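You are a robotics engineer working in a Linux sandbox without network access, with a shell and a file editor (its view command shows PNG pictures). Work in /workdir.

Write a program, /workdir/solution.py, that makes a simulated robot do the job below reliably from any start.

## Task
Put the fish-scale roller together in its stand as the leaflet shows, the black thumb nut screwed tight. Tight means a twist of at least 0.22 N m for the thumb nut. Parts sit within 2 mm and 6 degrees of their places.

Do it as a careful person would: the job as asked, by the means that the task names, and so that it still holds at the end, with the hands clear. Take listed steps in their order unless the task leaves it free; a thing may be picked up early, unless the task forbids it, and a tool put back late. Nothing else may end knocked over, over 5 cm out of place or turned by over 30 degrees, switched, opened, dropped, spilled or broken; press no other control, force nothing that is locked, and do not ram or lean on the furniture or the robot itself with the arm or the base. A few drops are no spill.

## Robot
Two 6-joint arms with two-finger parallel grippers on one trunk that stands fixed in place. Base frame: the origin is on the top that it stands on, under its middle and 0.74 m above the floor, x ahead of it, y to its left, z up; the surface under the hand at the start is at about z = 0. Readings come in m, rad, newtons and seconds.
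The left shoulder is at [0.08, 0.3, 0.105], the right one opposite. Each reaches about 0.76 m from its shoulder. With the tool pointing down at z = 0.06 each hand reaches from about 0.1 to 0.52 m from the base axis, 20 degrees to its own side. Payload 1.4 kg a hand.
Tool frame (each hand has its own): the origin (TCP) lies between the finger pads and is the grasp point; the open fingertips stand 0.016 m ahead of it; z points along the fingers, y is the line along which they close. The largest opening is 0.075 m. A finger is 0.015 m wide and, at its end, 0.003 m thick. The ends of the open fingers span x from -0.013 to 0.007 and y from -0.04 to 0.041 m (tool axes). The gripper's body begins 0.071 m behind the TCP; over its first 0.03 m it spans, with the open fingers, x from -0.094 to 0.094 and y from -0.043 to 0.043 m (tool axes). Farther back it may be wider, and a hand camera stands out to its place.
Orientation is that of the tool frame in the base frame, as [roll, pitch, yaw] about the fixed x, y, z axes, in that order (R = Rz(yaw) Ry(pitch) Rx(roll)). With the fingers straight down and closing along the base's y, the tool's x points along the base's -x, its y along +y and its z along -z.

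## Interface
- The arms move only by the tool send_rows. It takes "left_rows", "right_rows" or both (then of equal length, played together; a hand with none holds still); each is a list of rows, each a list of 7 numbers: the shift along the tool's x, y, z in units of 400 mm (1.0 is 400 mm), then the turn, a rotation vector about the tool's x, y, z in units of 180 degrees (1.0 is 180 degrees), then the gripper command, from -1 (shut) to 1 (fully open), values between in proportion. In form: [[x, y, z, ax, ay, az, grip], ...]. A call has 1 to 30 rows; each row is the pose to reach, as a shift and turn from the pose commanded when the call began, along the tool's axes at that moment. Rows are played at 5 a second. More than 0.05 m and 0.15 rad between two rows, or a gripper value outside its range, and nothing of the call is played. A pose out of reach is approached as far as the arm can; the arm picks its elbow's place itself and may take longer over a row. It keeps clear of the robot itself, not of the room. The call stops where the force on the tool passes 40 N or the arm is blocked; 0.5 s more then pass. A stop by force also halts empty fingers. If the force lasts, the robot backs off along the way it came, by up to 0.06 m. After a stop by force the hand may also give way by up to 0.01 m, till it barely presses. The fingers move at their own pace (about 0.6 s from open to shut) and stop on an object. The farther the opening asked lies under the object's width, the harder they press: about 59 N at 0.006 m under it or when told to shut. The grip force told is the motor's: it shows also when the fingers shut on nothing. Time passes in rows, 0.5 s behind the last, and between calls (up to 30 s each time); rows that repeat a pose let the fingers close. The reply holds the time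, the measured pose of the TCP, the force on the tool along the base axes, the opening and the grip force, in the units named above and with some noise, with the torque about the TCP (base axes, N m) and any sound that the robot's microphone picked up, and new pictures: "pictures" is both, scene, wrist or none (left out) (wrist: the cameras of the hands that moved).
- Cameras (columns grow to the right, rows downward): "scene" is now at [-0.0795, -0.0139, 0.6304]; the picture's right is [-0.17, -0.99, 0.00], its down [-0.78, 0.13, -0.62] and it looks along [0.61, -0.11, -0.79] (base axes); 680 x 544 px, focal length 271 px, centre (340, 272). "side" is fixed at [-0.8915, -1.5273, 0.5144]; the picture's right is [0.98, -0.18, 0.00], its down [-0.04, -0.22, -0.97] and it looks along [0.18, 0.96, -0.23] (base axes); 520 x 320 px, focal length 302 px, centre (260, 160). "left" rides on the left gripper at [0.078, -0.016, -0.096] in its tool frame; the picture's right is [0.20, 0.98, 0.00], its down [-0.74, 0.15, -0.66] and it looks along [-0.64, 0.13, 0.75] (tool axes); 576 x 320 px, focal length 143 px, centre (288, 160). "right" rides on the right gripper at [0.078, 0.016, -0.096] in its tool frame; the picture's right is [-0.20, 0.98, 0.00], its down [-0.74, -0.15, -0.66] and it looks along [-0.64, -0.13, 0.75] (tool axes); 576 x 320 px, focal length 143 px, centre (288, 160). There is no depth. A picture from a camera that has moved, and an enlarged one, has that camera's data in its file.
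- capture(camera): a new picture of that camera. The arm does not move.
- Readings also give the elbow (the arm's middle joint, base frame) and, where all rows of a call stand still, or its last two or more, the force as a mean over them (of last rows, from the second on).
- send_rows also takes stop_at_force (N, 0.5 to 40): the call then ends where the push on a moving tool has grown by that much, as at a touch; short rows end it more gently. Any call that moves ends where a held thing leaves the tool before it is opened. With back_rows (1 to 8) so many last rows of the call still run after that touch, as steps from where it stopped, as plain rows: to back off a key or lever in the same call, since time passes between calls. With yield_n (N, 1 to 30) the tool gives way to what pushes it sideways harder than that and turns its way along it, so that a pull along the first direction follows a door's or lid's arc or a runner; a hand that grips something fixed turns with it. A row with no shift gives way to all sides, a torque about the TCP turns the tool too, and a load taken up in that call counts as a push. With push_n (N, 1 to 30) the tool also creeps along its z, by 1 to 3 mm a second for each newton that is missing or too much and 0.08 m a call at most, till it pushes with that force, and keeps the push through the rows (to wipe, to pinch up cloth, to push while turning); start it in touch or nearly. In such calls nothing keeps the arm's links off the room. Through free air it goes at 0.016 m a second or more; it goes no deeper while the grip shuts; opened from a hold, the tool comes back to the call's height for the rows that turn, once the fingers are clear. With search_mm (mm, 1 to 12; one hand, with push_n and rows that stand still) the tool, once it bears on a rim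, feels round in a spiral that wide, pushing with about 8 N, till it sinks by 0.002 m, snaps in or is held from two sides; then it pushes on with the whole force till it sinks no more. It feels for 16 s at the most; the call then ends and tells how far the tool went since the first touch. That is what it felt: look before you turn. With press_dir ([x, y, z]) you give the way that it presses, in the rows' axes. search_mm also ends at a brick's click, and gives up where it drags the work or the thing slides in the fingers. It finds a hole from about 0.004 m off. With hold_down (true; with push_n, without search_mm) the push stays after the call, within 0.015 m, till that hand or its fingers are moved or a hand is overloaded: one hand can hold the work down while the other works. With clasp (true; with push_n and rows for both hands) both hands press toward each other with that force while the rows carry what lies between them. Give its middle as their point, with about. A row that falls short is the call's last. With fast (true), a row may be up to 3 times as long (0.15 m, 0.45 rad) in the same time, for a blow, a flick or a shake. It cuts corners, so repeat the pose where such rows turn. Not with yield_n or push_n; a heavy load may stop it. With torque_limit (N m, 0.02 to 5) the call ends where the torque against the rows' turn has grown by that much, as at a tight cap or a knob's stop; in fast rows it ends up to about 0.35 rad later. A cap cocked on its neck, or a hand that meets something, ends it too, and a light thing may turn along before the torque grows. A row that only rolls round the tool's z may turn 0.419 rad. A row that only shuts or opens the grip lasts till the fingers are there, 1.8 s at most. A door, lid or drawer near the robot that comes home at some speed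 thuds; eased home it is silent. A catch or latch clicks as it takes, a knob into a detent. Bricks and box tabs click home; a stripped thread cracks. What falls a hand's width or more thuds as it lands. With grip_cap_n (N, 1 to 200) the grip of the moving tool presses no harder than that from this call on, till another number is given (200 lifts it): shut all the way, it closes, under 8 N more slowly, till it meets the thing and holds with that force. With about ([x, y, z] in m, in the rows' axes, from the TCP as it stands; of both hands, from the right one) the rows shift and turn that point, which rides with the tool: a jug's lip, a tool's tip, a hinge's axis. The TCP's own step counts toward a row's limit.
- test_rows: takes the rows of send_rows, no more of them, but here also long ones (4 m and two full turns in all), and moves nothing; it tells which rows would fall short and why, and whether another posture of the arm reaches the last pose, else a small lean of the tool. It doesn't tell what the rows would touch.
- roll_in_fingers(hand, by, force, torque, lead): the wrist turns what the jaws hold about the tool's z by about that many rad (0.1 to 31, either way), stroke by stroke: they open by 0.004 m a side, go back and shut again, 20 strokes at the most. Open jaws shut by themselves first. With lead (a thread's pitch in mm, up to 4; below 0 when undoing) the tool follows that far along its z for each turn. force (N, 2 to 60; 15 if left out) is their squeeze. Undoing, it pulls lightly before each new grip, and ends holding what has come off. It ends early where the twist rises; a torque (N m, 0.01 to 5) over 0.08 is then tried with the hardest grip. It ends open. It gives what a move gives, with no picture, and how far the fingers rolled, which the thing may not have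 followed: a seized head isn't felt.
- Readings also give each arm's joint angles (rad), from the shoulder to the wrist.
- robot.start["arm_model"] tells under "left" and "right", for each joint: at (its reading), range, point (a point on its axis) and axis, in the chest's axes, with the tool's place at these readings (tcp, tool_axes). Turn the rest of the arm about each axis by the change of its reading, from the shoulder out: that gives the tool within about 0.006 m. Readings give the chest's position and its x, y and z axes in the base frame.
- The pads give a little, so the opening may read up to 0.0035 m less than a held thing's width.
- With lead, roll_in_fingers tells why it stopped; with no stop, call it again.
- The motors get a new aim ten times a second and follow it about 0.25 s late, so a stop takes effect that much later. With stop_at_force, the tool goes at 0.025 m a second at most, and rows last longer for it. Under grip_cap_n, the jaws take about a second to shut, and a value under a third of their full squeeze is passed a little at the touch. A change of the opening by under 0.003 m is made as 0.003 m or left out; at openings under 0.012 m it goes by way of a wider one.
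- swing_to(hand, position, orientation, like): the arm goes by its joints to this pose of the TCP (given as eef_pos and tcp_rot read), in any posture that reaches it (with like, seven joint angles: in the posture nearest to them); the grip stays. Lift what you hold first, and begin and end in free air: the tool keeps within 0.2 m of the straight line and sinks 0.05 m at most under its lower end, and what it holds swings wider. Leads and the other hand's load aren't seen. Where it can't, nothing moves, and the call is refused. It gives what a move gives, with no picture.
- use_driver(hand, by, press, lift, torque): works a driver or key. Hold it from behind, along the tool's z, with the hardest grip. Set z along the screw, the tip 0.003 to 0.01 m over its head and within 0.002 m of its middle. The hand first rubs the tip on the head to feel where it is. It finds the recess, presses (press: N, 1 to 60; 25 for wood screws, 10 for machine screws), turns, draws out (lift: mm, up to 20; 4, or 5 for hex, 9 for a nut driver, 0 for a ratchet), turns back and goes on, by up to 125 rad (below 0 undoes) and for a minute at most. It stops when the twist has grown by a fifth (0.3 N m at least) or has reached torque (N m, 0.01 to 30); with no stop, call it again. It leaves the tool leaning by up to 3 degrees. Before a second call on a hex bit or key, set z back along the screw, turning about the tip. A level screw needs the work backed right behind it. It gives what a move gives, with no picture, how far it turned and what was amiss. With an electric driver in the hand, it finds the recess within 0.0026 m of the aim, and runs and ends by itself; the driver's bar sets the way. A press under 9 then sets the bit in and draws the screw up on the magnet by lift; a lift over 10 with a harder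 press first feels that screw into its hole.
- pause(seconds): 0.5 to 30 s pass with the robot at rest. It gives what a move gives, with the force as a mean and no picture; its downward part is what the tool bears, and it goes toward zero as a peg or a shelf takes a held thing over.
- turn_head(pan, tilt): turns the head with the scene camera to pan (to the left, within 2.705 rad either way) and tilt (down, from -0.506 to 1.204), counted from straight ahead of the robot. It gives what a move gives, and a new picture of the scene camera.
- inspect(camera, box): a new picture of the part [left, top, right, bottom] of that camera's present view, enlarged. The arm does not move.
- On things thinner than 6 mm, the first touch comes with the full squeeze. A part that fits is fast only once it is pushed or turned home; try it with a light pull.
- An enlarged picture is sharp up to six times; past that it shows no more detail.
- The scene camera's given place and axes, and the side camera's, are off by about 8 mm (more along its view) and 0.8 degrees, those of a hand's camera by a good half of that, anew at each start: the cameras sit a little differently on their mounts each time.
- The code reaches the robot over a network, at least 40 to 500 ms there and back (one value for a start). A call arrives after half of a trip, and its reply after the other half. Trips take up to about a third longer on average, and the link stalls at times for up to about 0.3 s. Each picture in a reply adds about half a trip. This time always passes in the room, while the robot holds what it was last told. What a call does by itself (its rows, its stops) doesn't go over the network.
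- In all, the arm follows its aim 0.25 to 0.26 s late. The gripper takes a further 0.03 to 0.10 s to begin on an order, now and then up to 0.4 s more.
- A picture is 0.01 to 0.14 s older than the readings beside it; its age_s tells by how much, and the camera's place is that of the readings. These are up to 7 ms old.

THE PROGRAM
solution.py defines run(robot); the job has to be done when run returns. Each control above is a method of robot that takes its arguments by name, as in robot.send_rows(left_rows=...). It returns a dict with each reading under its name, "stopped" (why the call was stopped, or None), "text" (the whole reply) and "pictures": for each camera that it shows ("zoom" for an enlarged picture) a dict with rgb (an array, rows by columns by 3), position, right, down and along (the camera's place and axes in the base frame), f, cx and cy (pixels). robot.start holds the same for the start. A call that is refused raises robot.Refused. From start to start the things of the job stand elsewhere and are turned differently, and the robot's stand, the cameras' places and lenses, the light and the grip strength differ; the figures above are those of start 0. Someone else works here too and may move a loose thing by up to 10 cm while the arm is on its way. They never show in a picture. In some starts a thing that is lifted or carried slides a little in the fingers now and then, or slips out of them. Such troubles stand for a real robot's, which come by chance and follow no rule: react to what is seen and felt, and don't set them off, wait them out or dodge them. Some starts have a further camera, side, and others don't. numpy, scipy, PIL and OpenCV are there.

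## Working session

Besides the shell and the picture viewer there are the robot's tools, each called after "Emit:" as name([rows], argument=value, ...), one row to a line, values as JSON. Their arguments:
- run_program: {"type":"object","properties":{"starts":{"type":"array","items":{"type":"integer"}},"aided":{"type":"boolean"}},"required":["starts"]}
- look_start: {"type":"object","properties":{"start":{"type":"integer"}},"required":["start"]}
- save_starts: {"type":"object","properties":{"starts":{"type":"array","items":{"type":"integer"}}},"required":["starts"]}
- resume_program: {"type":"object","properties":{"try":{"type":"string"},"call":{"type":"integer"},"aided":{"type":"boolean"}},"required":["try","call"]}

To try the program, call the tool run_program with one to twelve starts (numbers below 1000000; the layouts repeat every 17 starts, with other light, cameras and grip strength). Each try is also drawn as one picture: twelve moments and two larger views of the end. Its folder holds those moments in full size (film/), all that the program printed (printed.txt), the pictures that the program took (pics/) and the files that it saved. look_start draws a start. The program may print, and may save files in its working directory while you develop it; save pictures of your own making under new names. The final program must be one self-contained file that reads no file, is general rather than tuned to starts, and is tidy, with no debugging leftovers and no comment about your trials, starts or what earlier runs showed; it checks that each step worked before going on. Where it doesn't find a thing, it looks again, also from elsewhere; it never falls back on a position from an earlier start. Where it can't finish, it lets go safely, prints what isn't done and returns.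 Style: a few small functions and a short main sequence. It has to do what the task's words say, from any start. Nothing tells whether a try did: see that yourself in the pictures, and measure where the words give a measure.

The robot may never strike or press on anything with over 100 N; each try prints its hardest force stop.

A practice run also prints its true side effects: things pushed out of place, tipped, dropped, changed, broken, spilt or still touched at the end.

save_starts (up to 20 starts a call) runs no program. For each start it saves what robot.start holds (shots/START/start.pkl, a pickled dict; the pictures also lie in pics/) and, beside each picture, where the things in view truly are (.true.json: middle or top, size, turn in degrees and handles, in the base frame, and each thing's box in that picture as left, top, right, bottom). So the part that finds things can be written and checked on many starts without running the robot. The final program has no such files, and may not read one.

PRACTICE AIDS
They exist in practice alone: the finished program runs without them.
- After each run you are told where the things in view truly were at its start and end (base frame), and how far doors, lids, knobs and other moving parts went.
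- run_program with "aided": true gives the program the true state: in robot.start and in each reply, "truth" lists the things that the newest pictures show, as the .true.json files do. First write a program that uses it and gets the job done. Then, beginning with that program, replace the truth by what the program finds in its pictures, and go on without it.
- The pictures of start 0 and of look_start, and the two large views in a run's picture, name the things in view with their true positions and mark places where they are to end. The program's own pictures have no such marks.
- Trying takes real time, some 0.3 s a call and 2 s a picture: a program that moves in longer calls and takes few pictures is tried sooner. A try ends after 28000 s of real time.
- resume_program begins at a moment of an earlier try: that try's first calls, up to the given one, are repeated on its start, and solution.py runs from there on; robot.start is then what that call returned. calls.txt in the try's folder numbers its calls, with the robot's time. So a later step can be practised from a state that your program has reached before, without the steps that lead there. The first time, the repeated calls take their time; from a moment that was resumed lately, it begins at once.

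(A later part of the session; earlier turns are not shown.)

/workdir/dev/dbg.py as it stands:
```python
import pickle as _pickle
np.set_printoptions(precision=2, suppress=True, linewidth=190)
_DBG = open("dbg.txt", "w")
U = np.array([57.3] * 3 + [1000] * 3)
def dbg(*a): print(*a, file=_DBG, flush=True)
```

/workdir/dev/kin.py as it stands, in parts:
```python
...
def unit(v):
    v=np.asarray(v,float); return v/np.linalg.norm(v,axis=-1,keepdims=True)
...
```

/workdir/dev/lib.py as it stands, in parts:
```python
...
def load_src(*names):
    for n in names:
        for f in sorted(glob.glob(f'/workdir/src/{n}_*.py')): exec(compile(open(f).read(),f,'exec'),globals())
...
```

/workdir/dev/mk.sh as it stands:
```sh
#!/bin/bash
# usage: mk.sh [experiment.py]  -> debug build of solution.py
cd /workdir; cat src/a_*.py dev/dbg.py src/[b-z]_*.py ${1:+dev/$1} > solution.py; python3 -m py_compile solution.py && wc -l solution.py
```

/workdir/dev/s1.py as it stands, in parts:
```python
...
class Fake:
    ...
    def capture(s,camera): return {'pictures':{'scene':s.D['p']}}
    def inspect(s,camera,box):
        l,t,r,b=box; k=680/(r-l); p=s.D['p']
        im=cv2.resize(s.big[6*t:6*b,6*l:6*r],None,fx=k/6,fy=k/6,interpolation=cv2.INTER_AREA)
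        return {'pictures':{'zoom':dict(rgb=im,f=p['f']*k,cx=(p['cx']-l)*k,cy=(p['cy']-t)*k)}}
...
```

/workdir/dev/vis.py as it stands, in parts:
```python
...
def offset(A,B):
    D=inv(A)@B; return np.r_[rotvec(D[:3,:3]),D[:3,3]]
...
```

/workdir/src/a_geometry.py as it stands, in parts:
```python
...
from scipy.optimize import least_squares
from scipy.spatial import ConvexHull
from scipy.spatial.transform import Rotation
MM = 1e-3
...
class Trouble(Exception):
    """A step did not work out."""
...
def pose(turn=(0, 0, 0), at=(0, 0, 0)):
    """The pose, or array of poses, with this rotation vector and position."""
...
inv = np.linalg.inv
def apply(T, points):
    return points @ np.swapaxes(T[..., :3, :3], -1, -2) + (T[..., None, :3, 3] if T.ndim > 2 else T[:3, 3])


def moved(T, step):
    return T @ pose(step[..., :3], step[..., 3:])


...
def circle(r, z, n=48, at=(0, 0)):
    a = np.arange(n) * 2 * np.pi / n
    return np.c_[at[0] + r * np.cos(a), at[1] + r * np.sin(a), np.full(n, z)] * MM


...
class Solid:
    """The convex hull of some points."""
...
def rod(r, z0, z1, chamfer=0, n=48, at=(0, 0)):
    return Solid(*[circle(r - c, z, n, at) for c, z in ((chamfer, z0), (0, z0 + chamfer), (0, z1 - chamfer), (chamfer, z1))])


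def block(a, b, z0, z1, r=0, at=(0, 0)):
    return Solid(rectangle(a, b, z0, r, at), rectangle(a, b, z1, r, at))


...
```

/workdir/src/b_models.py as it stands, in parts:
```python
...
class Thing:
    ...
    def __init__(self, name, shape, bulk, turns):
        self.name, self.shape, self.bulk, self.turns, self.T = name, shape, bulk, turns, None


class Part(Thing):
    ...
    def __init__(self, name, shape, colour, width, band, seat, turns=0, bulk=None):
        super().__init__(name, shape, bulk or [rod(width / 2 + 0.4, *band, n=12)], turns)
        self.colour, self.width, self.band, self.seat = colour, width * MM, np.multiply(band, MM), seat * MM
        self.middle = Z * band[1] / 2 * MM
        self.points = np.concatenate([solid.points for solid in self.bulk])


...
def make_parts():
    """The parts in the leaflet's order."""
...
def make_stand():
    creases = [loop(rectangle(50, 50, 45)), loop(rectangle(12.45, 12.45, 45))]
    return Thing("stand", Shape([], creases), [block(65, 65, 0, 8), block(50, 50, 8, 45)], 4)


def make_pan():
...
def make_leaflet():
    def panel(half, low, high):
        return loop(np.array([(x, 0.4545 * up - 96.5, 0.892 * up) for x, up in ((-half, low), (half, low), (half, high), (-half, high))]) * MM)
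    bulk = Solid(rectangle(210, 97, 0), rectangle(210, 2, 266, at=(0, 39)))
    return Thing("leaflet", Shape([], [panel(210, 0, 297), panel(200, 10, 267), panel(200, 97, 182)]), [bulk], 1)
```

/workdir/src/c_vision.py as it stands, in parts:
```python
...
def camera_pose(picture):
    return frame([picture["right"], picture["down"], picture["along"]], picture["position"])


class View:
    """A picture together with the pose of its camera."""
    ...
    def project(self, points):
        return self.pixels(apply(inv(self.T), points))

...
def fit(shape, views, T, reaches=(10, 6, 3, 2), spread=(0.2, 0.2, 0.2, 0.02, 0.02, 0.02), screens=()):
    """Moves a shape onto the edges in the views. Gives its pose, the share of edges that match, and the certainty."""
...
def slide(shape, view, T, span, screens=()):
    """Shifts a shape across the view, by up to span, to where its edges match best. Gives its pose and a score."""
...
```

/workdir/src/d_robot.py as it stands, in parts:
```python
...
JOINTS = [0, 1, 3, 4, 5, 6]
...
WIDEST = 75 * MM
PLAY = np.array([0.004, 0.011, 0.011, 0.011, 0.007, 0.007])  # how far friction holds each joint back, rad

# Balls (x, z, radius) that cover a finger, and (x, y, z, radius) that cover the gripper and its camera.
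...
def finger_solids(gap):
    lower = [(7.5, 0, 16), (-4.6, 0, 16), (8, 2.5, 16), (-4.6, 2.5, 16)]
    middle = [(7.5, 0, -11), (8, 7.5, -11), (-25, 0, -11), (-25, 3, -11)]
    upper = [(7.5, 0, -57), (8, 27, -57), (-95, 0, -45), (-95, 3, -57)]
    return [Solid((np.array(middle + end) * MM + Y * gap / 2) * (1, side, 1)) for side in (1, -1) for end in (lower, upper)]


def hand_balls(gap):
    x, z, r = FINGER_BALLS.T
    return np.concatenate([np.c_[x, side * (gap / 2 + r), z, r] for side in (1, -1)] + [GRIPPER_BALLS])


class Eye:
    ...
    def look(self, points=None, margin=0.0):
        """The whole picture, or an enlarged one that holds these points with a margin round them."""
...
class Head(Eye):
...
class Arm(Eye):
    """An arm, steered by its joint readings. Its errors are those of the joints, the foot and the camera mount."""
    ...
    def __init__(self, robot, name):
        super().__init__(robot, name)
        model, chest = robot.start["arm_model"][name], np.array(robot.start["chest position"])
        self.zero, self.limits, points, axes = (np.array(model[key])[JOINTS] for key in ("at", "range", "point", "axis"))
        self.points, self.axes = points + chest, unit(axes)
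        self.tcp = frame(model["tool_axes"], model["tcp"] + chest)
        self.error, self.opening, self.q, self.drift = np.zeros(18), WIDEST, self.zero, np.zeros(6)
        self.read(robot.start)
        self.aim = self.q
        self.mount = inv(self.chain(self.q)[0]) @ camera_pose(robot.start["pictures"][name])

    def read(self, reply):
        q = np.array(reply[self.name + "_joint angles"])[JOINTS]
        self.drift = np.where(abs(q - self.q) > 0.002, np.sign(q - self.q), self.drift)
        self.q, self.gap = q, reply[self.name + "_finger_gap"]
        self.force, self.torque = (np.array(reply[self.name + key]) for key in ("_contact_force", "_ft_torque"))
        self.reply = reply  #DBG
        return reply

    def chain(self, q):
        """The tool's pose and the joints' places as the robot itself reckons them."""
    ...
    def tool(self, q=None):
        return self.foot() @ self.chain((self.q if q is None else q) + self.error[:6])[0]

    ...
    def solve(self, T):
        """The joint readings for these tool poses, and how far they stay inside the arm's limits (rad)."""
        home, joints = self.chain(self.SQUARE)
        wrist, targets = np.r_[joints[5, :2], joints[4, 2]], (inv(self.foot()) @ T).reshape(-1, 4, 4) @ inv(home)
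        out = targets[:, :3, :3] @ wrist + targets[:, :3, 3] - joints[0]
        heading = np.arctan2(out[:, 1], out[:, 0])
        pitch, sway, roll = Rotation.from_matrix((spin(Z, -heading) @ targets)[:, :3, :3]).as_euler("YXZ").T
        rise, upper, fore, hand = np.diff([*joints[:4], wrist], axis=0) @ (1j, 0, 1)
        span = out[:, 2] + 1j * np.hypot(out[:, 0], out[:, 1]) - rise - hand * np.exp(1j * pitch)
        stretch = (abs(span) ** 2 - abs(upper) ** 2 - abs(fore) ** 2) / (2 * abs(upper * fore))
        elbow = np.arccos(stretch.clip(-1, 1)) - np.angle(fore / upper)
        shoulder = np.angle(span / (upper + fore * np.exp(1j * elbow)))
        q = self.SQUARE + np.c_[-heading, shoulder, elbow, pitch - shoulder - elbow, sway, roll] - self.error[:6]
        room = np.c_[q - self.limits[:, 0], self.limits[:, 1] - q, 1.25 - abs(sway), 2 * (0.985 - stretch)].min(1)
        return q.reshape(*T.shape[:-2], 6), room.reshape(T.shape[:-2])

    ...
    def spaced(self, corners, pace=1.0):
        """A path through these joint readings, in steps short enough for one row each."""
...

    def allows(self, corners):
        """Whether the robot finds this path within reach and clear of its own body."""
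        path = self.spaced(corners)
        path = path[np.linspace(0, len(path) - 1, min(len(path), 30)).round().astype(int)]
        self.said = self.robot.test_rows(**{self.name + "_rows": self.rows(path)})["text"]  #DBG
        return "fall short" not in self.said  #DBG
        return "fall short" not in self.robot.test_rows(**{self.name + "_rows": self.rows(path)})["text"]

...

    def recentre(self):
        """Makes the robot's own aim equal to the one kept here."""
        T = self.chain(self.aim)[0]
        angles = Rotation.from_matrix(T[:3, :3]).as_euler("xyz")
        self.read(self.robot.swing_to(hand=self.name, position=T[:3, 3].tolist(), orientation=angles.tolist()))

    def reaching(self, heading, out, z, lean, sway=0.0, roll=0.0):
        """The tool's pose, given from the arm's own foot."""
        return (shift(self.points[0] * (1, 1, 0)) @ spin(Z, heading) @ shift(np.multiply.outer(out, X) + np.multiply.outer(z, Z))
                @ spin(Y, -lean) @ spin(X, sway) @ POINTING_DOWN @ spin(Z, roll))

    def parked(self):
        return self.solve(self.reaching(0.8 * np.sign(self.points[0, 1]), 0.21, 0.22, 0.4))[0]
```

```bash
cd /workdir && cat $(ls -d runs/* | tail -1)/dbg.txt
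```

```text
left rest
[  3.13   8.83 -14.92  13.58  -1.83   5.18] [  4.99   8.93 -13.8   14.85  -1.4    6.2 ]
[  3.13   8.83 -14.92  13.58  -1.83   5.18] [  4.99   8.93 -13.8   14.85  -1.4    6.2 ]
[  3.13   8.83 -14.92  13.58  -1.83   5.18] [  4.99   8.93 -13.8   14.85  -1.4    6.2 ] [  3.76   7.54 -13.47  15.91  -2.29   5.05]
dither 1
[ 2.76 -3.15  4.15 -2.03  1.29 -0.77] [-0.47 -0.43 -0.38] [-0.9  0.6 -0.8]
[ 0.75 -2.39  4.39 -1.    0.14 -0.8 ] [-0.68 -0.13 -0.68] [-0.6 -0.5  0.2]
[ 2.31 -0.51  3.02 -3.54  3.61  5.55] [ 0.32 -0.19 -0.59] [-0.1  0.3 -0.5]
[ 1.45 -0.44  0.77 -3.32  2.33  4.73] [ 0.64 -0.17  0.02] [ 0.4 -0.7  0.1]
[ 0.61 -3.61  4.9  -2.29  0.57 -2.8 ] [-0.58  0.08 -0.51] [-0.9 -0.4 -0.4]
[-0.48 -1.56  4.61 -0.04  1.65  2.93] [-0.89  0.26 -0.95] [-2.   0.  -1.6]
[ 2.41  0.57  0.8  -2.37  0.51 -2.99] [ 0.49 -0.36 -0.25] [ 0.   0.6 -0.4]
dither 2
[-0.67  0.12  2.61  2.21  2.07  0.81] [-0.95  0.44 -0.84] [-2.2  0.1 -2.5]
[ 1.    2.96 -0.74 -1.09  2.43  2.46] [ 0.67  0.03 -0.35] [0.6 0.7 0.4]
[-2.21  0.43  3.2   0.39 -2.52 -2.65] [-0.57  0.22 -1.  ] [ 0.9  0.8 -0.5]
[ 3.39 -0.79  3.08 -1.17  4.18  1.7 ] [-0.31 -0.23 -0.63] [ 0.2 -0.2  1. ]
[ 0.81  0.03  3.14 -0.18  0.69 -2.63] [-0.46  0.02 -0.88] [ 0.  -0.6 -1.6]
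[ 0.47  2.07  0.42 -1.5  -0.49 -0.1 ] [ 0.48 -0.21 -0.5 ] [0.  0.3 0.7]
[ 1.41  0.2   2.09 -3.2   2.65  2.81] [ 0.45 -0.04 -0.5 ] [0.4 0.2 0.6]
right rest
[ 2.05  8.73  4.43 10.36 -1.78  2.14] [-1.39  9.4   4.78  9.81  3.07 -0.59]
[ 2.05  8.73  4.43 10.36 -1.78  2.14] [-1.39  9.63  4.02 10.35  3.07 -0.59]
[ 2.05  8.73  4.43 10.36 -1.78  2.14] [-1.39  9.63  4.02 10.35  3.07 -0.59] [-1.46 11.52 -0.22 12.47  2.84 -1.99]
dither 1
[-28.79  -2.08   9.45  -3.35 -21.09 -19.93] [ -0.57 -11.17  -2.01] [ 1.   0.6 -0.3]
[ 0.6  -1.01 -0.16  2.17  1.26  3.07] [-0.57  0.21  0.24] [-0.5  0.   0.9]
[27.36  2.09  0.34  2.58 18.11 18.89] [-0.26 11.05 -1.43] [ 3.6 -0.5  2.8]
[22.83 -1.99  9.24 -4.27 12.87 15.56] [-0.39  9.39 -1.89] [-3.6  0.1 -4.1]
[-32.14   0.67   4.5   -0.17 -20.98 -23.27] [ -0.27 -13.13  -1.89] [ 1.8 -0.7  1.4]
[-38.2   -0.42  11.72  -6.3  -25.81 -30.66] [  0.02 -15.39  -3.22] [-1.8  0.1 -1.2]
[ 6.84 -0.53  0.49 -0.97  3.53  7.63] [0.08 3.04 0.19] [-1.7  0.8 -0.3]
dither 2
[ 5.34 -0.38  0.82  0.56  5.51  4.21] [-0.26  1.8  -0.2 ] [ 1.8 -0.6  1.8]
[22.29  2.38  0.98 -0.37 14.33 13.7 ] [ 0.29  8.96 -1.41] [-3.6  0.9 -2.1]
[36.45  0.95 -0.4   2.45 24.62 27.14] [-0.33 14.65 -0.62] [-2.2  1.  -1.1]
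[24.31  0.37 -1.44  2.07 16.05 18.96] [-0.24  9.71  0.08] [-1.   0.5 -1.5]
[-9.95  0.7   6.4  -1.1  -5.77 -6.86] [-0.38 -4.17 -2.51] [-0.5  0.2 -0.5]
[-12.49   0.81   4.38  -2.2   -6.63  -8.85] [ 0.16 -5.27 -1.65] [3.6 0.1 2.3]
[-48.22   4.46  -4.9    3.44 -33.31 -36.5 ] [  0.44 -19.28  -0.73] [-0.1 -0.2 -1.3]
```

```bash
cd /workdir && python3 -c "
import numpy as np
rng=np.random.default_rng(1)
for i in range(28):
    d=rng.normal(size=3)*6
    if i>=14: print(d.round(1))
"; tail -3 runs/011_start0/calls.txt | cut -c1-600
```

```text
[-0.4 -5.7 -0.6]
[ 0.6  0.2 -3. ]
[3.6 5.3 1.9]
[-4.9  4.4 -3. ]
[ 5.3 -6.4  5.5]
[-0.1 -7.5 -1.9]
[ 0.3  1.6 -5.9]
[-6.6  1.2 -2.8]
[ 1.4  4.6 -9.9]
[ 1.5  7.3 -1.8]
[-4.9  4.5  1.5]
[ 5.4 -2.1 -8.9]
[-0.7 -2.7  4.7]
[ 1.2 -9.8 -7.2]
36 153.6 s send_rows
37 159.2 s send_rows
38 164.8 s send_rows
```

View /workdir/pics/b0.png

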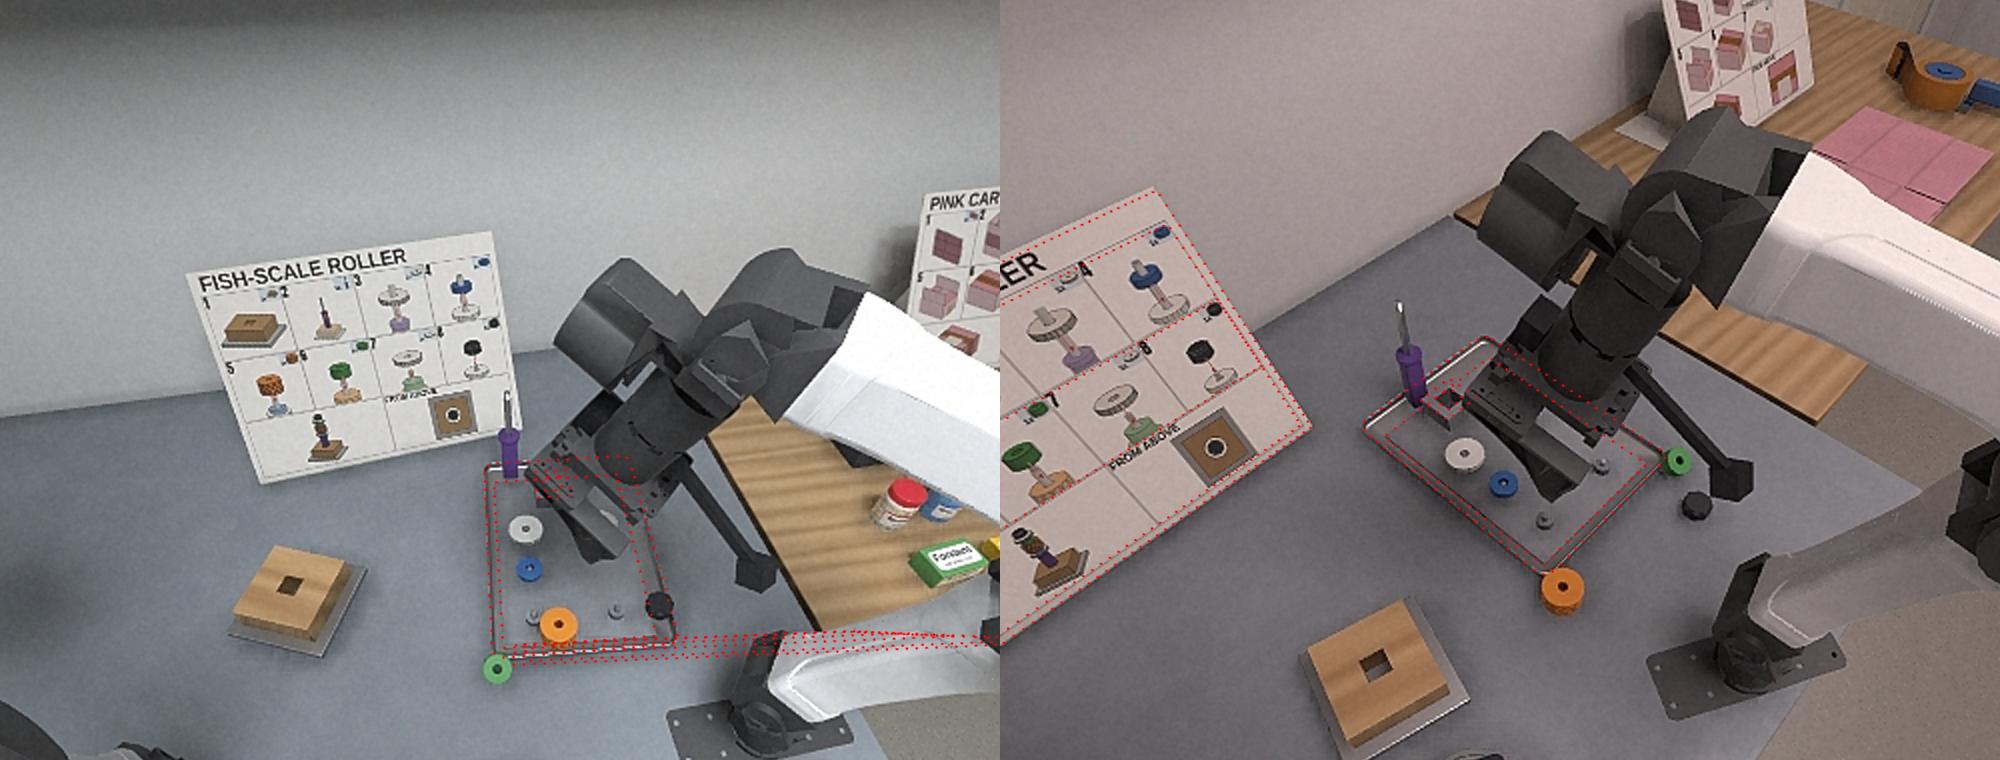

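```bash
cd /workdir && python3 -c "
import pickle,numpy as np
np.set_printoptions(precision=3,suppress=True,linewidth=170)
for s in (0,1):
  S=pickle.load(open(f'shots/{s}/start.pkl','rb'))
  for n in('left','right'):
    m=S['arm_model'][n]; print(n,np.array(m['axis']).round(2).tolist(),m['at'],m['range'] if s==0 else '')
"; cat dev/e2.py | head -30; ls runs/004_start3
```

```text
left [[0.0, 0.0, -1.0], [0.01, 1.0, 0.0], [0.0, 0.0, 0.0], [0.01, 1.0, 0.0], [0.01, 1.0, 0.0], [1.0, -0.01, -0.01], [0.01, 0.01, 1.0]] [0.0089, 0.43145, 0.0, 1.31895, 1.39923, 1.5619, 0.0089] [[-2.58309, 3.01942], [-1.53589, 2.05949], [0.0, 0.0], [0.03491, 3.05433], [-1.53589, 1.53589], [0.03491, 3.10669], [-2.05949, 2.05949]]
right [[0.0, 0.0, 1.0], [-0.01, 1.0, 0.0], [0.0, 0.0, 0.0], [-0.01, 1.0, 0.0], [-0.01, 1.0, 0.0], [-1.0, -0.01, 0.02], [-0.02, 0.01, -1.0]] [0.00925, 0.44628, 0.0, 1.28648, 1.42977, 1.56416, 0.00663] [[-2.58309, 3.01942], [-1.53589, 2.05949], [0.0, 0.0], [0.03491, 3.05433], [-1.53589, 1.53589], [0.03491, 3.10669], [-2.05949, 2.05949]]
left [[0.0, 0.0, -1.0], [0.2, 0.98, 0.0], [0.0, 0.0, 0.0], [0.2, 0.98, 0.0], [0.2, 0.98, 0.0], [0.98, -0.2, -0.01], [0.01, 0.01, 1.0]] [0.20595, 0.4297, 0.0, 1.28666, 1.43414, 1.56347, 0.2049] 
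right [[0.0, 0.0, 1.0], [-0.01, 1.0, 0.0], [0.0, 0.0, 0.0], [-0.01, 1.0, 0.0], [-0.01, 1.0, 0.0], [-1.0, -0.01, 0.02], [-0.02, 0.01, -1.0]] [0.01012, 0.44331, 0.0, 1.28945, 1.42524, 1.56067, 0.00803] 
def run(robot):
    L=Arm(robot,'left'); R=Arm(robot,'right')
    tr=robot.start['truth']
    st=np.array(truth(robot.start,'roller stand')[0]['centre']); st[2]=0.045
    def snap(A,tag,X,rad):
        z=zoomat(robot,A.side,camof(A,robot.start),X,rad)
        if z is not None: LOG.append(dict(tag=tag,side=A.side,q=A.q,T=A.T,cmd=A.cmd,F=A.F,M=A.M,zoom=z,X=X,gap=A.gap,truth=A.r['truth']))
    def at(A,p,lean,roll=0,side=0):
        d=np.array(p)-A.pt[0]; az=np.arctan2(d[1],d[0])
        return pose(turn(UP*az)@turn([side,0,0])@tool(0,lean,roll),p)
    L.line(at(L,st+[0,0,0.1],0.3)); snap(L,'stand',st,0.1)
    for lean,roll,side,dz,dx,dy in [(0,0,0,0.08,0,0),(0,0.9,0,0.08,0,0),(0,-0.9,0,0.08,0,0),(0.8,0,0,0.06,-0.02,0),(0.8,0,0.5,0.08,0,0),(0.8,0,-0.5,0.08,0,0),(0.35,0,0,0.16,0,0),(0.35,0,0,0.16,0,0.015),(0.35,0,0,0.16,0,0),(0.35,0,0,0.13,0,0),(-0.3,0,0,0.04,-0.04,0),(0.1,0,0,0.13,0,0),(0.1,0.6,0,0.13,0,0),(0.1,-0.6,0,0.13,0,0)]:
        L.line(at(L,st+[dx,dy,dz],lean,roll,side)); snap(L,'stand',st,0.1)
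    L.line(at(L,[0.2,0.45,0.15],0.3))
    R.line(at(R,[0.38,-0.3,0.22],0.5))
    for p,lean,roll in [([0.35,-0.1,0.22],0.5,0),([0.35,-0.1,0.22],0.5,-0.8),([0.25,0.0,0.22],0.5,0),([0.2,0.0,0.1],0.2,0),([0.2,-0.05,0.08],0,-0.5),([0.2,-0.05,0.08],0,0.5),([0.15,-0.12,0.08],0,0),([0.18,-0.2,0.08],0,-1.0),([0.15,-0.1,0.1],0.6,0),([0.2,-0.05,0.08],0.3,0)]:
        R.line(at(R,p,lean,roll)); snap(R,'stand',st,0.09)
    for t in tr:
        if t['name'] in('stitch disc','narrow spacer','scale drum','wide spacer','thumb nut'):
            c=np.array(t['centre']); 
            R.line(at(R,[*R.T[:2,3],0.2],0.45)); R.line(at(R,[c[0],c[1],0.2],0.45))
            snap(R,t['name'],c,0.04)
    c=np.array(truth(robot.start,'roller handle')[0]['centre'])
    d=unit(np.r_[c[:2]-R.pt[0][:2],0])
    R.line(at(R,[*(c-0.06*d)[:2],0.2],0.9)); snap(R,'roller handle',c,0.11); snap(R,'tip',c+[0,0,0.07],0.03)
    R.line(at(R,[0.3,-0.3,0.2],0.45))
    R.line(at(R,[0.2,-0.47,0.2],0.45))
    p=robot.capture(camera='scene')['pictures']['scene']; LOG.append(dict(tag='scene',side='scene',zoom=p,truth=R.r['truth']))
    for t in tr:
        if t['name'] in('stitch disc','narrow spacer','scale drum','wide spacer','thumb nut','roller handle','roller stand','roller pan'):
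calls.txt
film.png
log.pkl
printed.txt
solution.py
```

```bash
cd /workdir && python3 - <<'E'
import re
p='src/d_robot.py'; s=open(p).read()
s=s.replace("q = self.SQUARE + np.c_[-heading, shoulder, elbow, pitch - shoulder - elbow, sway, roll] - self.error[:6]",
"q = np.c_[-self.side * heading, shoulder, elbow, pitch - shoulder - elbow, self.side * sway, self.side * roll]\n        q += self.SQUARE - self.error[:6]")
s=s.replace("self.points, self.axes = points + chest, unit(axes)","self.points, self.axes, self.side = points + chest, unit(axes), np.sign(points[0, 1])")
s=s.replace("0.8 * np.sign(self.points[0, 1])","self.side")
open(p,'w').write(s)
E
cat > dev/k1.py <<'E'
from lib import *
import lib
lib.dbg=print; load_src('d'); from lib import *
class F: pass
for s in (3,8,12,16):
  LOG=pickle.load(open(f'../runs/004_start{s}/log.pkl','rb')); R=F(); R.start=pickle.load(open(f'../shots/{s}/start.pkl','rb'))
  print(type(LOG), len(LOG), LOG[0].keys() if isinstance(LOG,list) else LOG.keys()); break
LOG=pickle.load(open(f'../runs/003_start0/log.pkl','rb')); print(type(LOG),len(LOG)); L=LOG if isinstance(LOG,list) else LOG[0]; print(L[0].keys())
R.start=pickle.load(open(f'../shots/0/start.pkl','rb'))
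for side in('left','right'):
  a=Arm(R,side)
  for e in L:
    if e['side']==side and e['tag']=='stand':
      qc=a.solve(camera_pose(e['zoom'])@inv(a.mount))[0]; qp=a.solve(e['T'])[0]
      print(side,(e['q']-qc)*1e3,(qp-qc)*1e3,offset(e['T']@a.mount,camera_pose(e['zoom']))*1e3)
E
cd dev && python3 k1.py
```

```text
<class 'list'> 43 dict_keys(['tag', 'side', 'q', 'T', 'cmd', 'F', 'M', 'zoom', 'X', 'gap', 'truth'])
<class 'list'> 25
dict_keys(['tag', 'q', 'T', 'cmd', 'F', 'M', 'full', 'zoom'])Traceback (most recent call last):
  File "/workdir/dev/k1.py", line 13, in <module>
    if e['side']==side and e['tag']=='stand':
       ~^^^^^^^^
KeyError: 'side'
```

```bash
cd /workdir && cat > dev/k1.py <<'E'
from lib import *
import lib
lib.dbg=print; load_src('d'); from lib import *
class F: pass
s=3; L=pickle.load(open(f'../runs/004_start{s}/log.pkl','rb')); R=F(); R.start=pickle.load(open(f'../shots/{s}/start.pkl','rb'))
for side in('left','right'):
  a=Arm(R,side)
  for e in [e for e in L if e['side']==side and e['tag']=='stand'][:7]:
      qc=a.solve(camera_pose(e['zoom'])@inv(a.mount))[0]; qp=a.solve(e['T'])[0]
      print(side,(e['q']-qc)*1e3,(qp-qc)*1e3,offset(e['T']@a.mount,camera_pose(e['zoom']))*1e3)
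print({k:v for k,v in e['zoom'].items() if k!='rgb'})
E
cd dev && python3 k1.py; cat t7.py | head -40
```

```text
left [-3.63  1.28 -2.33 -0.92 -2.38  1.07] [-4.75  1.8  -0.73 -2.36 -2.65 -0.18] [ 1.06 -1.71  4.27 -0.19 -0.31 -0.77]
left [ 0.36  0.96 -1.76  0.84  0.27  1.41] [ 0.12  1.01 -1.16  0.77  0.37  0.54] [-0.54 -0.64 -0.    0.09 -0.21 -0.01]
left [-0.39  0.57 -0.73 -0.75 -0.4  -0.34] [-1.03 -0.27  0.46 -1.52 -0.15  0.42] [ 1.21 -1.37  0.72 -0.09  0.16 -0.13]
left [-0.28 -1.06  1.    0.08  0.37 -0.03] [-0.67  0.31  1.03 -0.43 -0.49 -0.87] [-0.92 -0.21 -0.44 -0.14  0.08 -0.21]
left [-0.15  0.8  -0.59 -0.08  1.16  1.11] [ 0.4   2.41 -0.09 -1.94  0.76  1.63] [-0.16 -1.31  0.58  0.3   0.08 -0.45]
left [-1.05 -0.17 -0.16 -1.19 -0.34  1.12] [-1.64 -2.59  2.48 -3.42 -0.82 -1.99] [ 1.76 -0.22  1.53 -0.11  0.42 -0.19]
left [ 0.38  1.58 -1.47 -0.36  1.7   2.32] [ 0.34  0.4   0.21 -1.79  0.57  0.75] [ 0.9  -0.   -0.19 -0.02  0.02 -0.3 ]
right [-1.41 -0.12  0.06  0.74  0.38 -1.68] [-1.67 -0.96  3.86 -1.59 -0.98 -0.83] [-1.32  0.5  -0.44  0.52  0.59 -0.05]
right [-3.71  2.02 -3.38  1.55 -0.16  0.41] [-3.39  0.28  0.75 -0.05 -0.58  0.14] [-1.45  2.3  -2.09  0.51  0.6   0.32]
right [-1.23  1.22 -0.98  2.89 -1.29 -0.69] [-0.25  0.7   0.49  0.54 -0.61 -0.54] [-1.8  -0.32  0.16  0.11  0.21 -0.05]
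right [-0.87  0.4   0.69  0.69  0.59 -0.72] [-0.76  0.2   2.04  0.17 -0.65 -1.29] [-2.46 -0.37  0.44  0.38  0.47  0.06]
right [-0.63  1.86 -0.91  1.84  1.21 -0.64] [-0.31  3.18 -1.02  0.97  1.3  -0.99] [-3.33 -0.02  0.9   0.33  0.04 -0.39]
right [ 0.95  2.56 -1.79 -0.2  -0.67 -2.3 ] [ 0.42  3.52 -2.74  1.35 -0.56 -1.57] [-2.05 -0.7   2.04 -0.23 -0.18 -0.35]
right [-2.58  0.43  1.77  1.14 -0.68 -1.79] [-2.02  0.41  2.08 -0.47 -0.37 -0.97] [-2.06  0.74 -0.74  0.4   0.39 -0.13]
{'position': array([ 0.1 , -0.18,  0.18]), 'right': array([-0.78,  0.63, -0.  ]), 'down': array([0.47, 0.59, 0.66]), 'along': array([ 0.41,  0.51, -0.75]), 'f': 582.9, 'cx': 65.4, 'cy': -150.5, 'age_s': 0.035}
from vis import *
import pickle,sys
from scipy.optimize import least_squares
np.set_printoptions(precision=2,suppress=True,linewidth=170)
def fkg(k,q,geo):
    T=pose(turn(geo[0,:3]),geo[0,3:]+k.pt[0]-turn(geo[0,:3])@k.pt[0])
    for i,(p,a,d) in enumerate(zip(k.pt,k.ax,q-k.at)):
        R=turn(a*d); T=T@pose(R,p-R@p)
        if i<5: R=turn(geo[i+1,:3]); p=k.pt[i+1]; T=T@pose(R,p-R@p+geo[i+1,3:])
    return T@k.T0
def grav(k,q):
    T,P,Ax=k.fk(q,True)
    ms=[(1.2,(P[1]+P[2])/2,1),(1.0,(P[2]+P[3])/2,2),(0.45,P[3]*.3+P[4]*.7,3),(0.4,P[5],4),(0.8,apply(T,[-0.035,0,-0.08]),5)]
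    return np.array([sum(np.cross(c-P[j],[0,0,-9.81*m])@Ax[j] for m,c,l in ms if l>=j) for j in range(6)])
for run in sys.argv[1:]:
  D=pickle.load(open(f'../runs/{run}/log.pkl','rb')); t=D['t']; S0=pose(turn(UP*np.radians(t['yaw'])),[*t['centre'][:2],0.045])
  for side in('left','right'):
    k=Kin(D['start'],side); A=[d for d in D['data'] if d['side']==side]
    M=np.mean([inv(k.fk(d['q']))@d['C'] for d in A],0); M[:3,:3]=Rot.from_matrix(M[:3,:3]).as_matrix()
    for d in A:
        d['g']=grav(k,d['q']); d['W']=np.linalg.inv(np.linalg.cholesky(np.linalg.inv(d['H'])*0.25+np.diag(np.square([0.001]*3+[0.0003]*3))))
    for mode in('B','Bcb','cbg'):
      sig=np.r_[[0.05]*6,[0.008]*3,[0.005]*3,0.005,0.0003,0.0003,np.array([0,.003,.003,.01,.02,.02])*('c' in mode),[0.01*('b' in mode)]*6,[0.03*('s' in mode)]*6,np.tile([.01]*3+[.003]*3,6)*('g' in mode)]
      if 'B' in mode or 'g' in mode: sig[33:39]=[.02,.02,0,.01,.01,.01]
      act=sig>0
      def res(y,raw=False):
        x=np.zeros(len(sig)); x[act]=y*sig[act]; R=[]
        for d in A:
            dq=x[:6]+x[15:21]*d['g']+x[21:27]*np.sign(d['q']-d['q0'])+x[27:33]*(d['q']-k.at)
            C=moved(fkg(k,d['q']+dq,x[33:].reshape(6,6))@M,x[6:12]); S=moved(S0,np.r_[0,0,x[12:15],0])
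            e=offset(C@d['Sc'],S); R.append(e*([57.3]*3+[1000]*3) if raw else d['W']@e)
        return (np.array(R),x) if raw else np.r_[np.concatenate(R),y]
      o=least_squares(res,np.zeros(act.sum()),method='lm'); r,x=res(o.x,True); g=np.degrees
      print(run[4:],side,mode,len(A),'cost %.0f'%o.cost,'rms',r.std(0),'off',g(x[:6]),'mnt',x[9:12]*1000)
      if mode=='Bcb': print('       comp',g(x[15:21]),'back',g(x[21:27]))
      if mode=='cbs': print('       scale%',x[27:33]*100)
      if mode in('B','cbg'): print('       geo',(x[33:].reshape(6,6)*([57.3]*3+[1000]*3)).round(1).tolist()[:1 if mode=='B' else 6])
```

```bash
cd /workdir && python3 - <<'E'
p='src/d_robot.py'; s=open(p).read()
s=s.replace("PLAY = np.array([0.004, 0.011, 0.011, 0.011, 0.007, 0.007])  # how far friction holds each joint back, rad\n","")
s=s.replace("""        self.error, self.opening, self.q, self.drift = np.zeros(18), WIDEST, self.zero, np.zeros(6)
        self.read(robot.start)
        self.aim = self.q
""","""        self.error, self.opening, self.aim = np.zeros(18), WIDEST, self.zero
        self.load, self.hold = None, None  # the part in the fingers, and its pose in the tool's frame
        self.read(robot.start)
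""")
s=s.replace("""        q = np.array(reply[self.name + "_joint angles"])[JOINTS]
        self.drift = np.where(abs(q - self.q) > 0.002, np.sign(q - self.q), self.drift)
        self.q, self.gap = q, reply[self.name + "_finger_gap"]
""","""        self.q, self.gap = np.array(reply[self.name + "_joint angles"])[JOINTS], reply[self.name + "_finger_gap"]
""")
s=s.replace("""        heading = np.arctan2(out[:, 1], out[:, 0])
""","""        heading, radius = np.arctan2(out[:, 1], out[:, 0]), np.hypot(out[:, 0], out[:, 1])
""").replace("1j * np.hypot(out[:, 0], out[:, 1]) - rise","1j * radius - rise").replace("2 * (0.985 - stretch)].min(1)","2 * (0.985 - stretch), 5 * (radius - 0.05)].min(1)")
i=s.index("    def allows(self")
s=s[:i]+'''    def play(self, path, **options):
        """Sends a path to the robot, piece by piece, each once the robot has found it clear of its own body."""
        for piece in np.array_split(path, (len(path) + 19) // 20):
            rows = {self.name + "_rows": self.rows(piece)}
            said = self.robot.test_rows(**rows)["text"]  #DBG
            if "fall short" in said:  #DBG
                dbg("REFUSED", said[:300])  #DBG
            if "fall short" in said:  #FINAL if "fall short" in self.robot.test_rows(**rows)["text"]:
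                self.refused.append(piece)
                raise Trouble("the arm cannot go that way")
            stopped = self.read(self.robot.send_rows(**rows, **options))["stopped"]
            self.aim = self.q if stopped else piece[-1]
            if stopped:
                raise Trouble(stopped)

    def move(self, corners, pace=1.0, **options):
        self.play(self.spaced(corners, pace), **options)

    def wiggle(self, strengths):
        """Offsets for a path that keep the joints from sticking; strength 1 is just what their friction holds back."""
        reach = np.linalg.norm(self.chain(self.aim)[1][4, :2] - self.points[0, :2])
        friction = np.array([4.5, 3 + 24 * reach, -9, 7, 6, 5]) / 1000
        return np.outer(strengths * (-1) ** (np.arange(len(strengths)) // 2), friction)

    def ease(self, T=None, step=4 * MM, shake=1.7, **options):
        """Takes the tool straight from where it rests to T, and settles it there with a fading wiggle."""
        here = self.tool()
        way = offset(here, here if T is None else T)
        count = int(max(np.linalg.norm(way[3:]), 0.1 * np.linalg.norm(way[:3])) / step) + 1
        path, room = self.solve(moved(here, np.outer(np.minimum(np.arange(1, count + 13) / count, 1), way)))
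        if room.min() < 0:
            raise Trouble("that is out of reach")
        self.play(path + self.aim - self.q + self.wiggle(np.r_[[0.9] * count, np.linspace(shake, 0.5, 11), 0]), **options)

    def grip(self, opening, force=40):
        self.opening = min(opening, WIDEST)
        self.play([self.aim] * 6, grip_cap_n=force)

'''+s[s.index("    def recentre(self"):]
s=s.replace("""        self.error, self.opening, self.aim = np.zeros(18), WIDEST, self.zero
""","""        self.error, self.opening, self.aim, self.refused = np.zeros(18), WIDEST, self.zero, []
""")
open(p,'w').write(s)
p='src/a_geometry.py'; s=open(p).read()
s=s.replace("from scipy.spatial import ConvexHull","from scipy.sparse.csgraph import dijkstra\nfrom scipy.spatial import ConvexHull")
open(p,'w').write(s)
p='src/b_models.py'; s=open(p).read()
s=s.replace("""        self.name, self.shape, self.bulk, self.turns, self.T = name, shape, bulk, turns, None
""","""        self.name, self.shape, self.bulk, self.turns, self.T = name, shape, bulk, turns, None
        self.points = np.concatenate([solid.points for solid in bulk])
""").replace("""        self.points = np.concatenate([solid.points for solid in self.bulk])
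""","")
open(p,'w').write(s)
E
cat > src/f_bench.py <<'E'
# ---------------------------------------------------------------- the bench

ROOM = [block(1000, 1000, -100, 0), block(1000, 50, 0, 1000, at=(0, 750))]  # the bench top and the wall on its left
BODY = [Solid(circle(40, 0, 8), circle(30, 630, 8, (-80, 0))), rod(52, 0, 12, n=8),  # the head's pole and the arms' feet
        *[solid for y in (300, -300) for solid in (rod(52, 0, 150, n=8, at=(60, y)), block(36, 100, 0, 30, at=(60, y)))]]


class Bench:
    """The robot, and what it knows of the things before it."""

    def __init__(self, robot):
        self.head, self.arms = Head(robot), [Arm(robot, "left"), Arm(robot, "right")]
        self.stand, self.pan, self.leaflet, self.parts = make_stand(), make_pan(), make_leaflet(), make_parts()
        self.random = np.random.default_rng(0)

    def solids(self, *but):
        things = (self.stand, self.pan, self.leaflet, *self.parts)
        return [(solid, thing.T) for thing in things if thing.T is not None and thing not in but for solid in thing.bulk]

    def screens(self, *but):
        """Whatever may hide a thing from a camera."""
        fingers = [(solid, arm.tool()) for arm in self.arms for solid in finger_solids(arm.gap)]
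        loads = [(solid, arm.tool() @ arm.hold) for arm in self.arms if arm.load and arm.load not in but for solid in arm.load.bulk]
        return self.solids(*but) + fingers + loads

    def risk(self, arm, q, gap, margin=0.0, laden=False):
        """How near each of these postures comes to anything: 0 far off, 1 at a touch."""
        load = [np.c_[apply(arm.hold, arm.load.points), np.zeros(len(arm.load.points))]] if laden and arm.load else []
        balls, joints = np.concatenate([hand_balls(gap), *load]), arm.chain(q)[1]
        centres = np.concatenate([apply(arm.tool(q), balls[:, :3]), joints[:, 3:5]], axis=1)
        radii = np.r_[balls[:, 3], 0.045, 0.045]

        def distance(solid, T=np.eye(4)):
            planes = solid.planes @ inv(T)
            return ((planes[:, :3] @ centres.reshape(-1, 3).T + planes[:, 3:]).max(0)).reshape(len(q), -1) - radii

        upper, out = joints[:, 2:3] - joints[:, 1:2], centres - joints[:, 1:2]
        share = np.clip((out * upper).sum(2) / (upper ** 2).sum(2), 0, 1)[..., None]
        own = [np.linalg.norm(out - share * upper, axis=2) - radii - 0.05] + [distance(solid) for solid in BODY]
        others = [distance(solid) for solid in ROOM] + [distance(*placed) for placed in self.solids()]
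        soft = np.where(radii > 0.012, 0.007, 0.003)
        scaled = np.concatenate([np.array(own) / 0.008, (np.array(others) - np.reshape(margin, (-1, 1))) / soft])
        return np.exp(-scaled.min(2).clip(-9)).sum(0)

    def route(self, arm, goal, margin):
        """Joint readings that lead to the goal, by the shortest clear way through some random postures."""
        ends = np.array([arm.aim, goal])
        limit, places = max(0.6, 1.2 * self.risk(arm, ends, arm.gap, 0, True).max()), arm.tool(ends)[:, :3, 3]

        def clear(q):
            T = arm.tool(q)
            away = np.linalg.norm(T[:, None, :3, 3] - places, axis=2).min(1)
            same, room = arm.solve(T)
            return (self.risk(arm, q, arm.gap, np.minimum(margin, away / 4), True) < limit) & (room > 0) & (abs(same - q).max(1) < 0.02)

        nodes = np.linspace(*ends, 400) + self.random.normal(size=(400, 6)) * self.random.uniform(0.05, 0.5, (400, 1))
        nodes = np.concatenate([ends, nodes[clear(nodes)][:120]])
        cost = np.linalg.norm((nodes[:, None] - nodes) * (3, 3, 3, 2, 2, 1), axis=2) + 0.2
        for _ in range(600):
            before, way = dijkstra(cost, indices=1, return_predecessors=True)[1], [0]
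            while before[way[-1]] >= 0:
                way.append(before[way[-1]])
            blocked = [(a, b) for a, b in zip(way, way[1:]) if not clear(np.linspace(nodes[a], nodes[b], int(12 * cost[a, b]))).all()]
            if len(way) == 1:
                break
            if not blocked:
                return nodes[way[1:]]
            for a, b in blocked:
                cost[a, b] = cost[b, a] = 0
        raise Trouble("no clear way")

    def travel(self, arm, goal, margin=0.02):
        arm.move(self.route(arm, goal, margin), 0.6 if arm.load else 0.9)

    def park(self, arm):
        if abs(arm.aim - arm.parked()).max() > 0.2:
            self.travel(arm, arm.parked())

    def viewpoints(self, arm, point, count, margin):
        """Postures, as unlike each other as can be, from which the hand's camera sees a point."""
        heading = np.arctan2(*(point - arm.points[0])[1::-1])
        low, high = (heading - 0.7, 0.15, 0.08, -0.2, -0.6, -1.2), (heading + 0.7, 0.55, 0.28, 1.1, 0.6, 1.2)
        q, room = arm.solve(arm.reaching(*self.random.uniform(low, high, (5000, 6)).T))
        camera = arm.camera(q)
        ray = point - camera[:, :3, 3]
        good = np.flatnonzero((room > 0.15) & ((unit(ray) * unit(camera[:, :3, 2] + 0.3 * camera[:, :3, 1])).sum(1) > 0.9) & (unit(ray)[:, 2] < -0.6))
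        good = good[self.risk(arm, q[good], WIDEST, margin) < 0.2]
        q = q[good[np.argsort(np.linalg.norm(ray[good], axis=1))[:max(count, 2 * len(good) // 3)]]]
        chosen = list(q[:1])
        while 0 < len(chosen) < count:
            chosen.append(q[np.linalg.norm(q[:, None] - chosen, axis=2).min(1).argmax()])
        return chosen


def calibrate(bench):
    """Finds the errors of the arms and cameras from looks at the stand."""
    stand, eyes, sightings = bench.stand, [bench.head, *bench.arms], []
    first = pose(Z * offset(np.eye(4), stand.T)[2], stand.T[:3, 3] * (1, 1, 0))

    def misfits(x):
        stand.T = moved(first, np.r_[0, 0, x[:3] * 0.01, 0])
        for eye, error in zip(eyes, np.split(x[3:], [6, 24])):
            eye.error = error * eye.ERRORS
        return np.concatenate([x[3:]] + [weight @ offset(eye.camera(q) @ seen, stand.T) for eye, q, seen, weight in sightings])

    def sight(eye, x):
        view, screens = eye.look(apply(stand.T, stand.points), 0.02), bench.screens(stand)
        T = slide(stand.shape, view, stand.T, 0.05, screens)[0]
        T, match, certainty = max((fit(stand.shape, [view], T, (*wide, 10, 6, 3, 2, 2), screens=screens) for wide in ((), (30, 18))), key=lambda f: f[1])
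        dbg("sight", eye.name, round(match, 2), offset(stand.T, T) * U)  #DBG
        if match > 0.85:
            doubt = inv(certainty) + np.diag(np.square([0.002] * 3 + [0.0006] * 3))
            sightings.append((eye, eye.q, inv(view.T) @ T, inv(np.linalg.cholesky(doubt))))
            x = least_squares(misfits, x, loss="soft_l1", f_scale=2, max_nfev=6).x
            misfits(x)
        return x

    x = sight(bench.head, np.zeros(45))
    for arm in bench.arms:
        for q in bench.viewpoints(arm, apply(stand.T, Z * 0.045), 8, 0.035):
            bench.travel(arm, q, 0.04)
            x = sight(arm, x)
        bench.park(arm)
    dbg("calibrated", np.square(misfits(x)).sum(), len(sightings), stand.T[:3, 3] * 1000, *["\n" + str(e.error * 1000) for e in eyes])  #DBG


E
cat > dev/e7.py <<'E'
def tr(robot,n):
    n={'handle':'roller handle','stand':'roller stand','pan':'roller pan'}.get(n,n); k=1 if 'upper' in n else 0
    return [t for t in robot.start['truth'] if t['name']==n.replace('lower ','').replace('upper ','')][k]
def run(robot):
    b=Bench(robot)
    for a in b.arms:
        a.recentre(); a.move([a.solve(a.reaching(0,0.3,0.22,0.4))[0],a.solve(a.reaching(0,0.21,0.22,0.4))[0],a.parked()])
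    r=robot.capture(camera='scene'); p=r['pictures']['scene']; v=View(p,b.head.camera())
    uv=v.project(np.array([t['centre'] for t in r['truth'] if t['name'] in('roller stand','roller handle','stitch disc','narrow spacer','scale drum','wide spacer','thumb nut')]))
    lo=(uv.min(0)-55).astype(int); hi=uv.max(0)+55; Z6=[]
    for x in range(lo[0],int(hi[0]),115):
        for y in range(lo[1],int(hi[1]),92):
            z=robot.inspect(camera='scene',box=[x,y,x+115,y+92])['pictures']['zoom']; z=dict(z); z['rgb']=cv2.imencode('.jpg',z['rgb'],[1,97])[1]; Z6.append(z)
    _pickle.dump(dict(p=p,Z=Z6,truth=r['truth'],start=robot.start),open('log.pkl','wb'))
E
dev/mk.sh e7.py; rm -rf runs/008_* runs/009_* runs/010_* runs/011_*; df -h /workdir | tail -1
```

```text
715 solution.py
/dev/vda        252G  1.6G   80G   2% /
```

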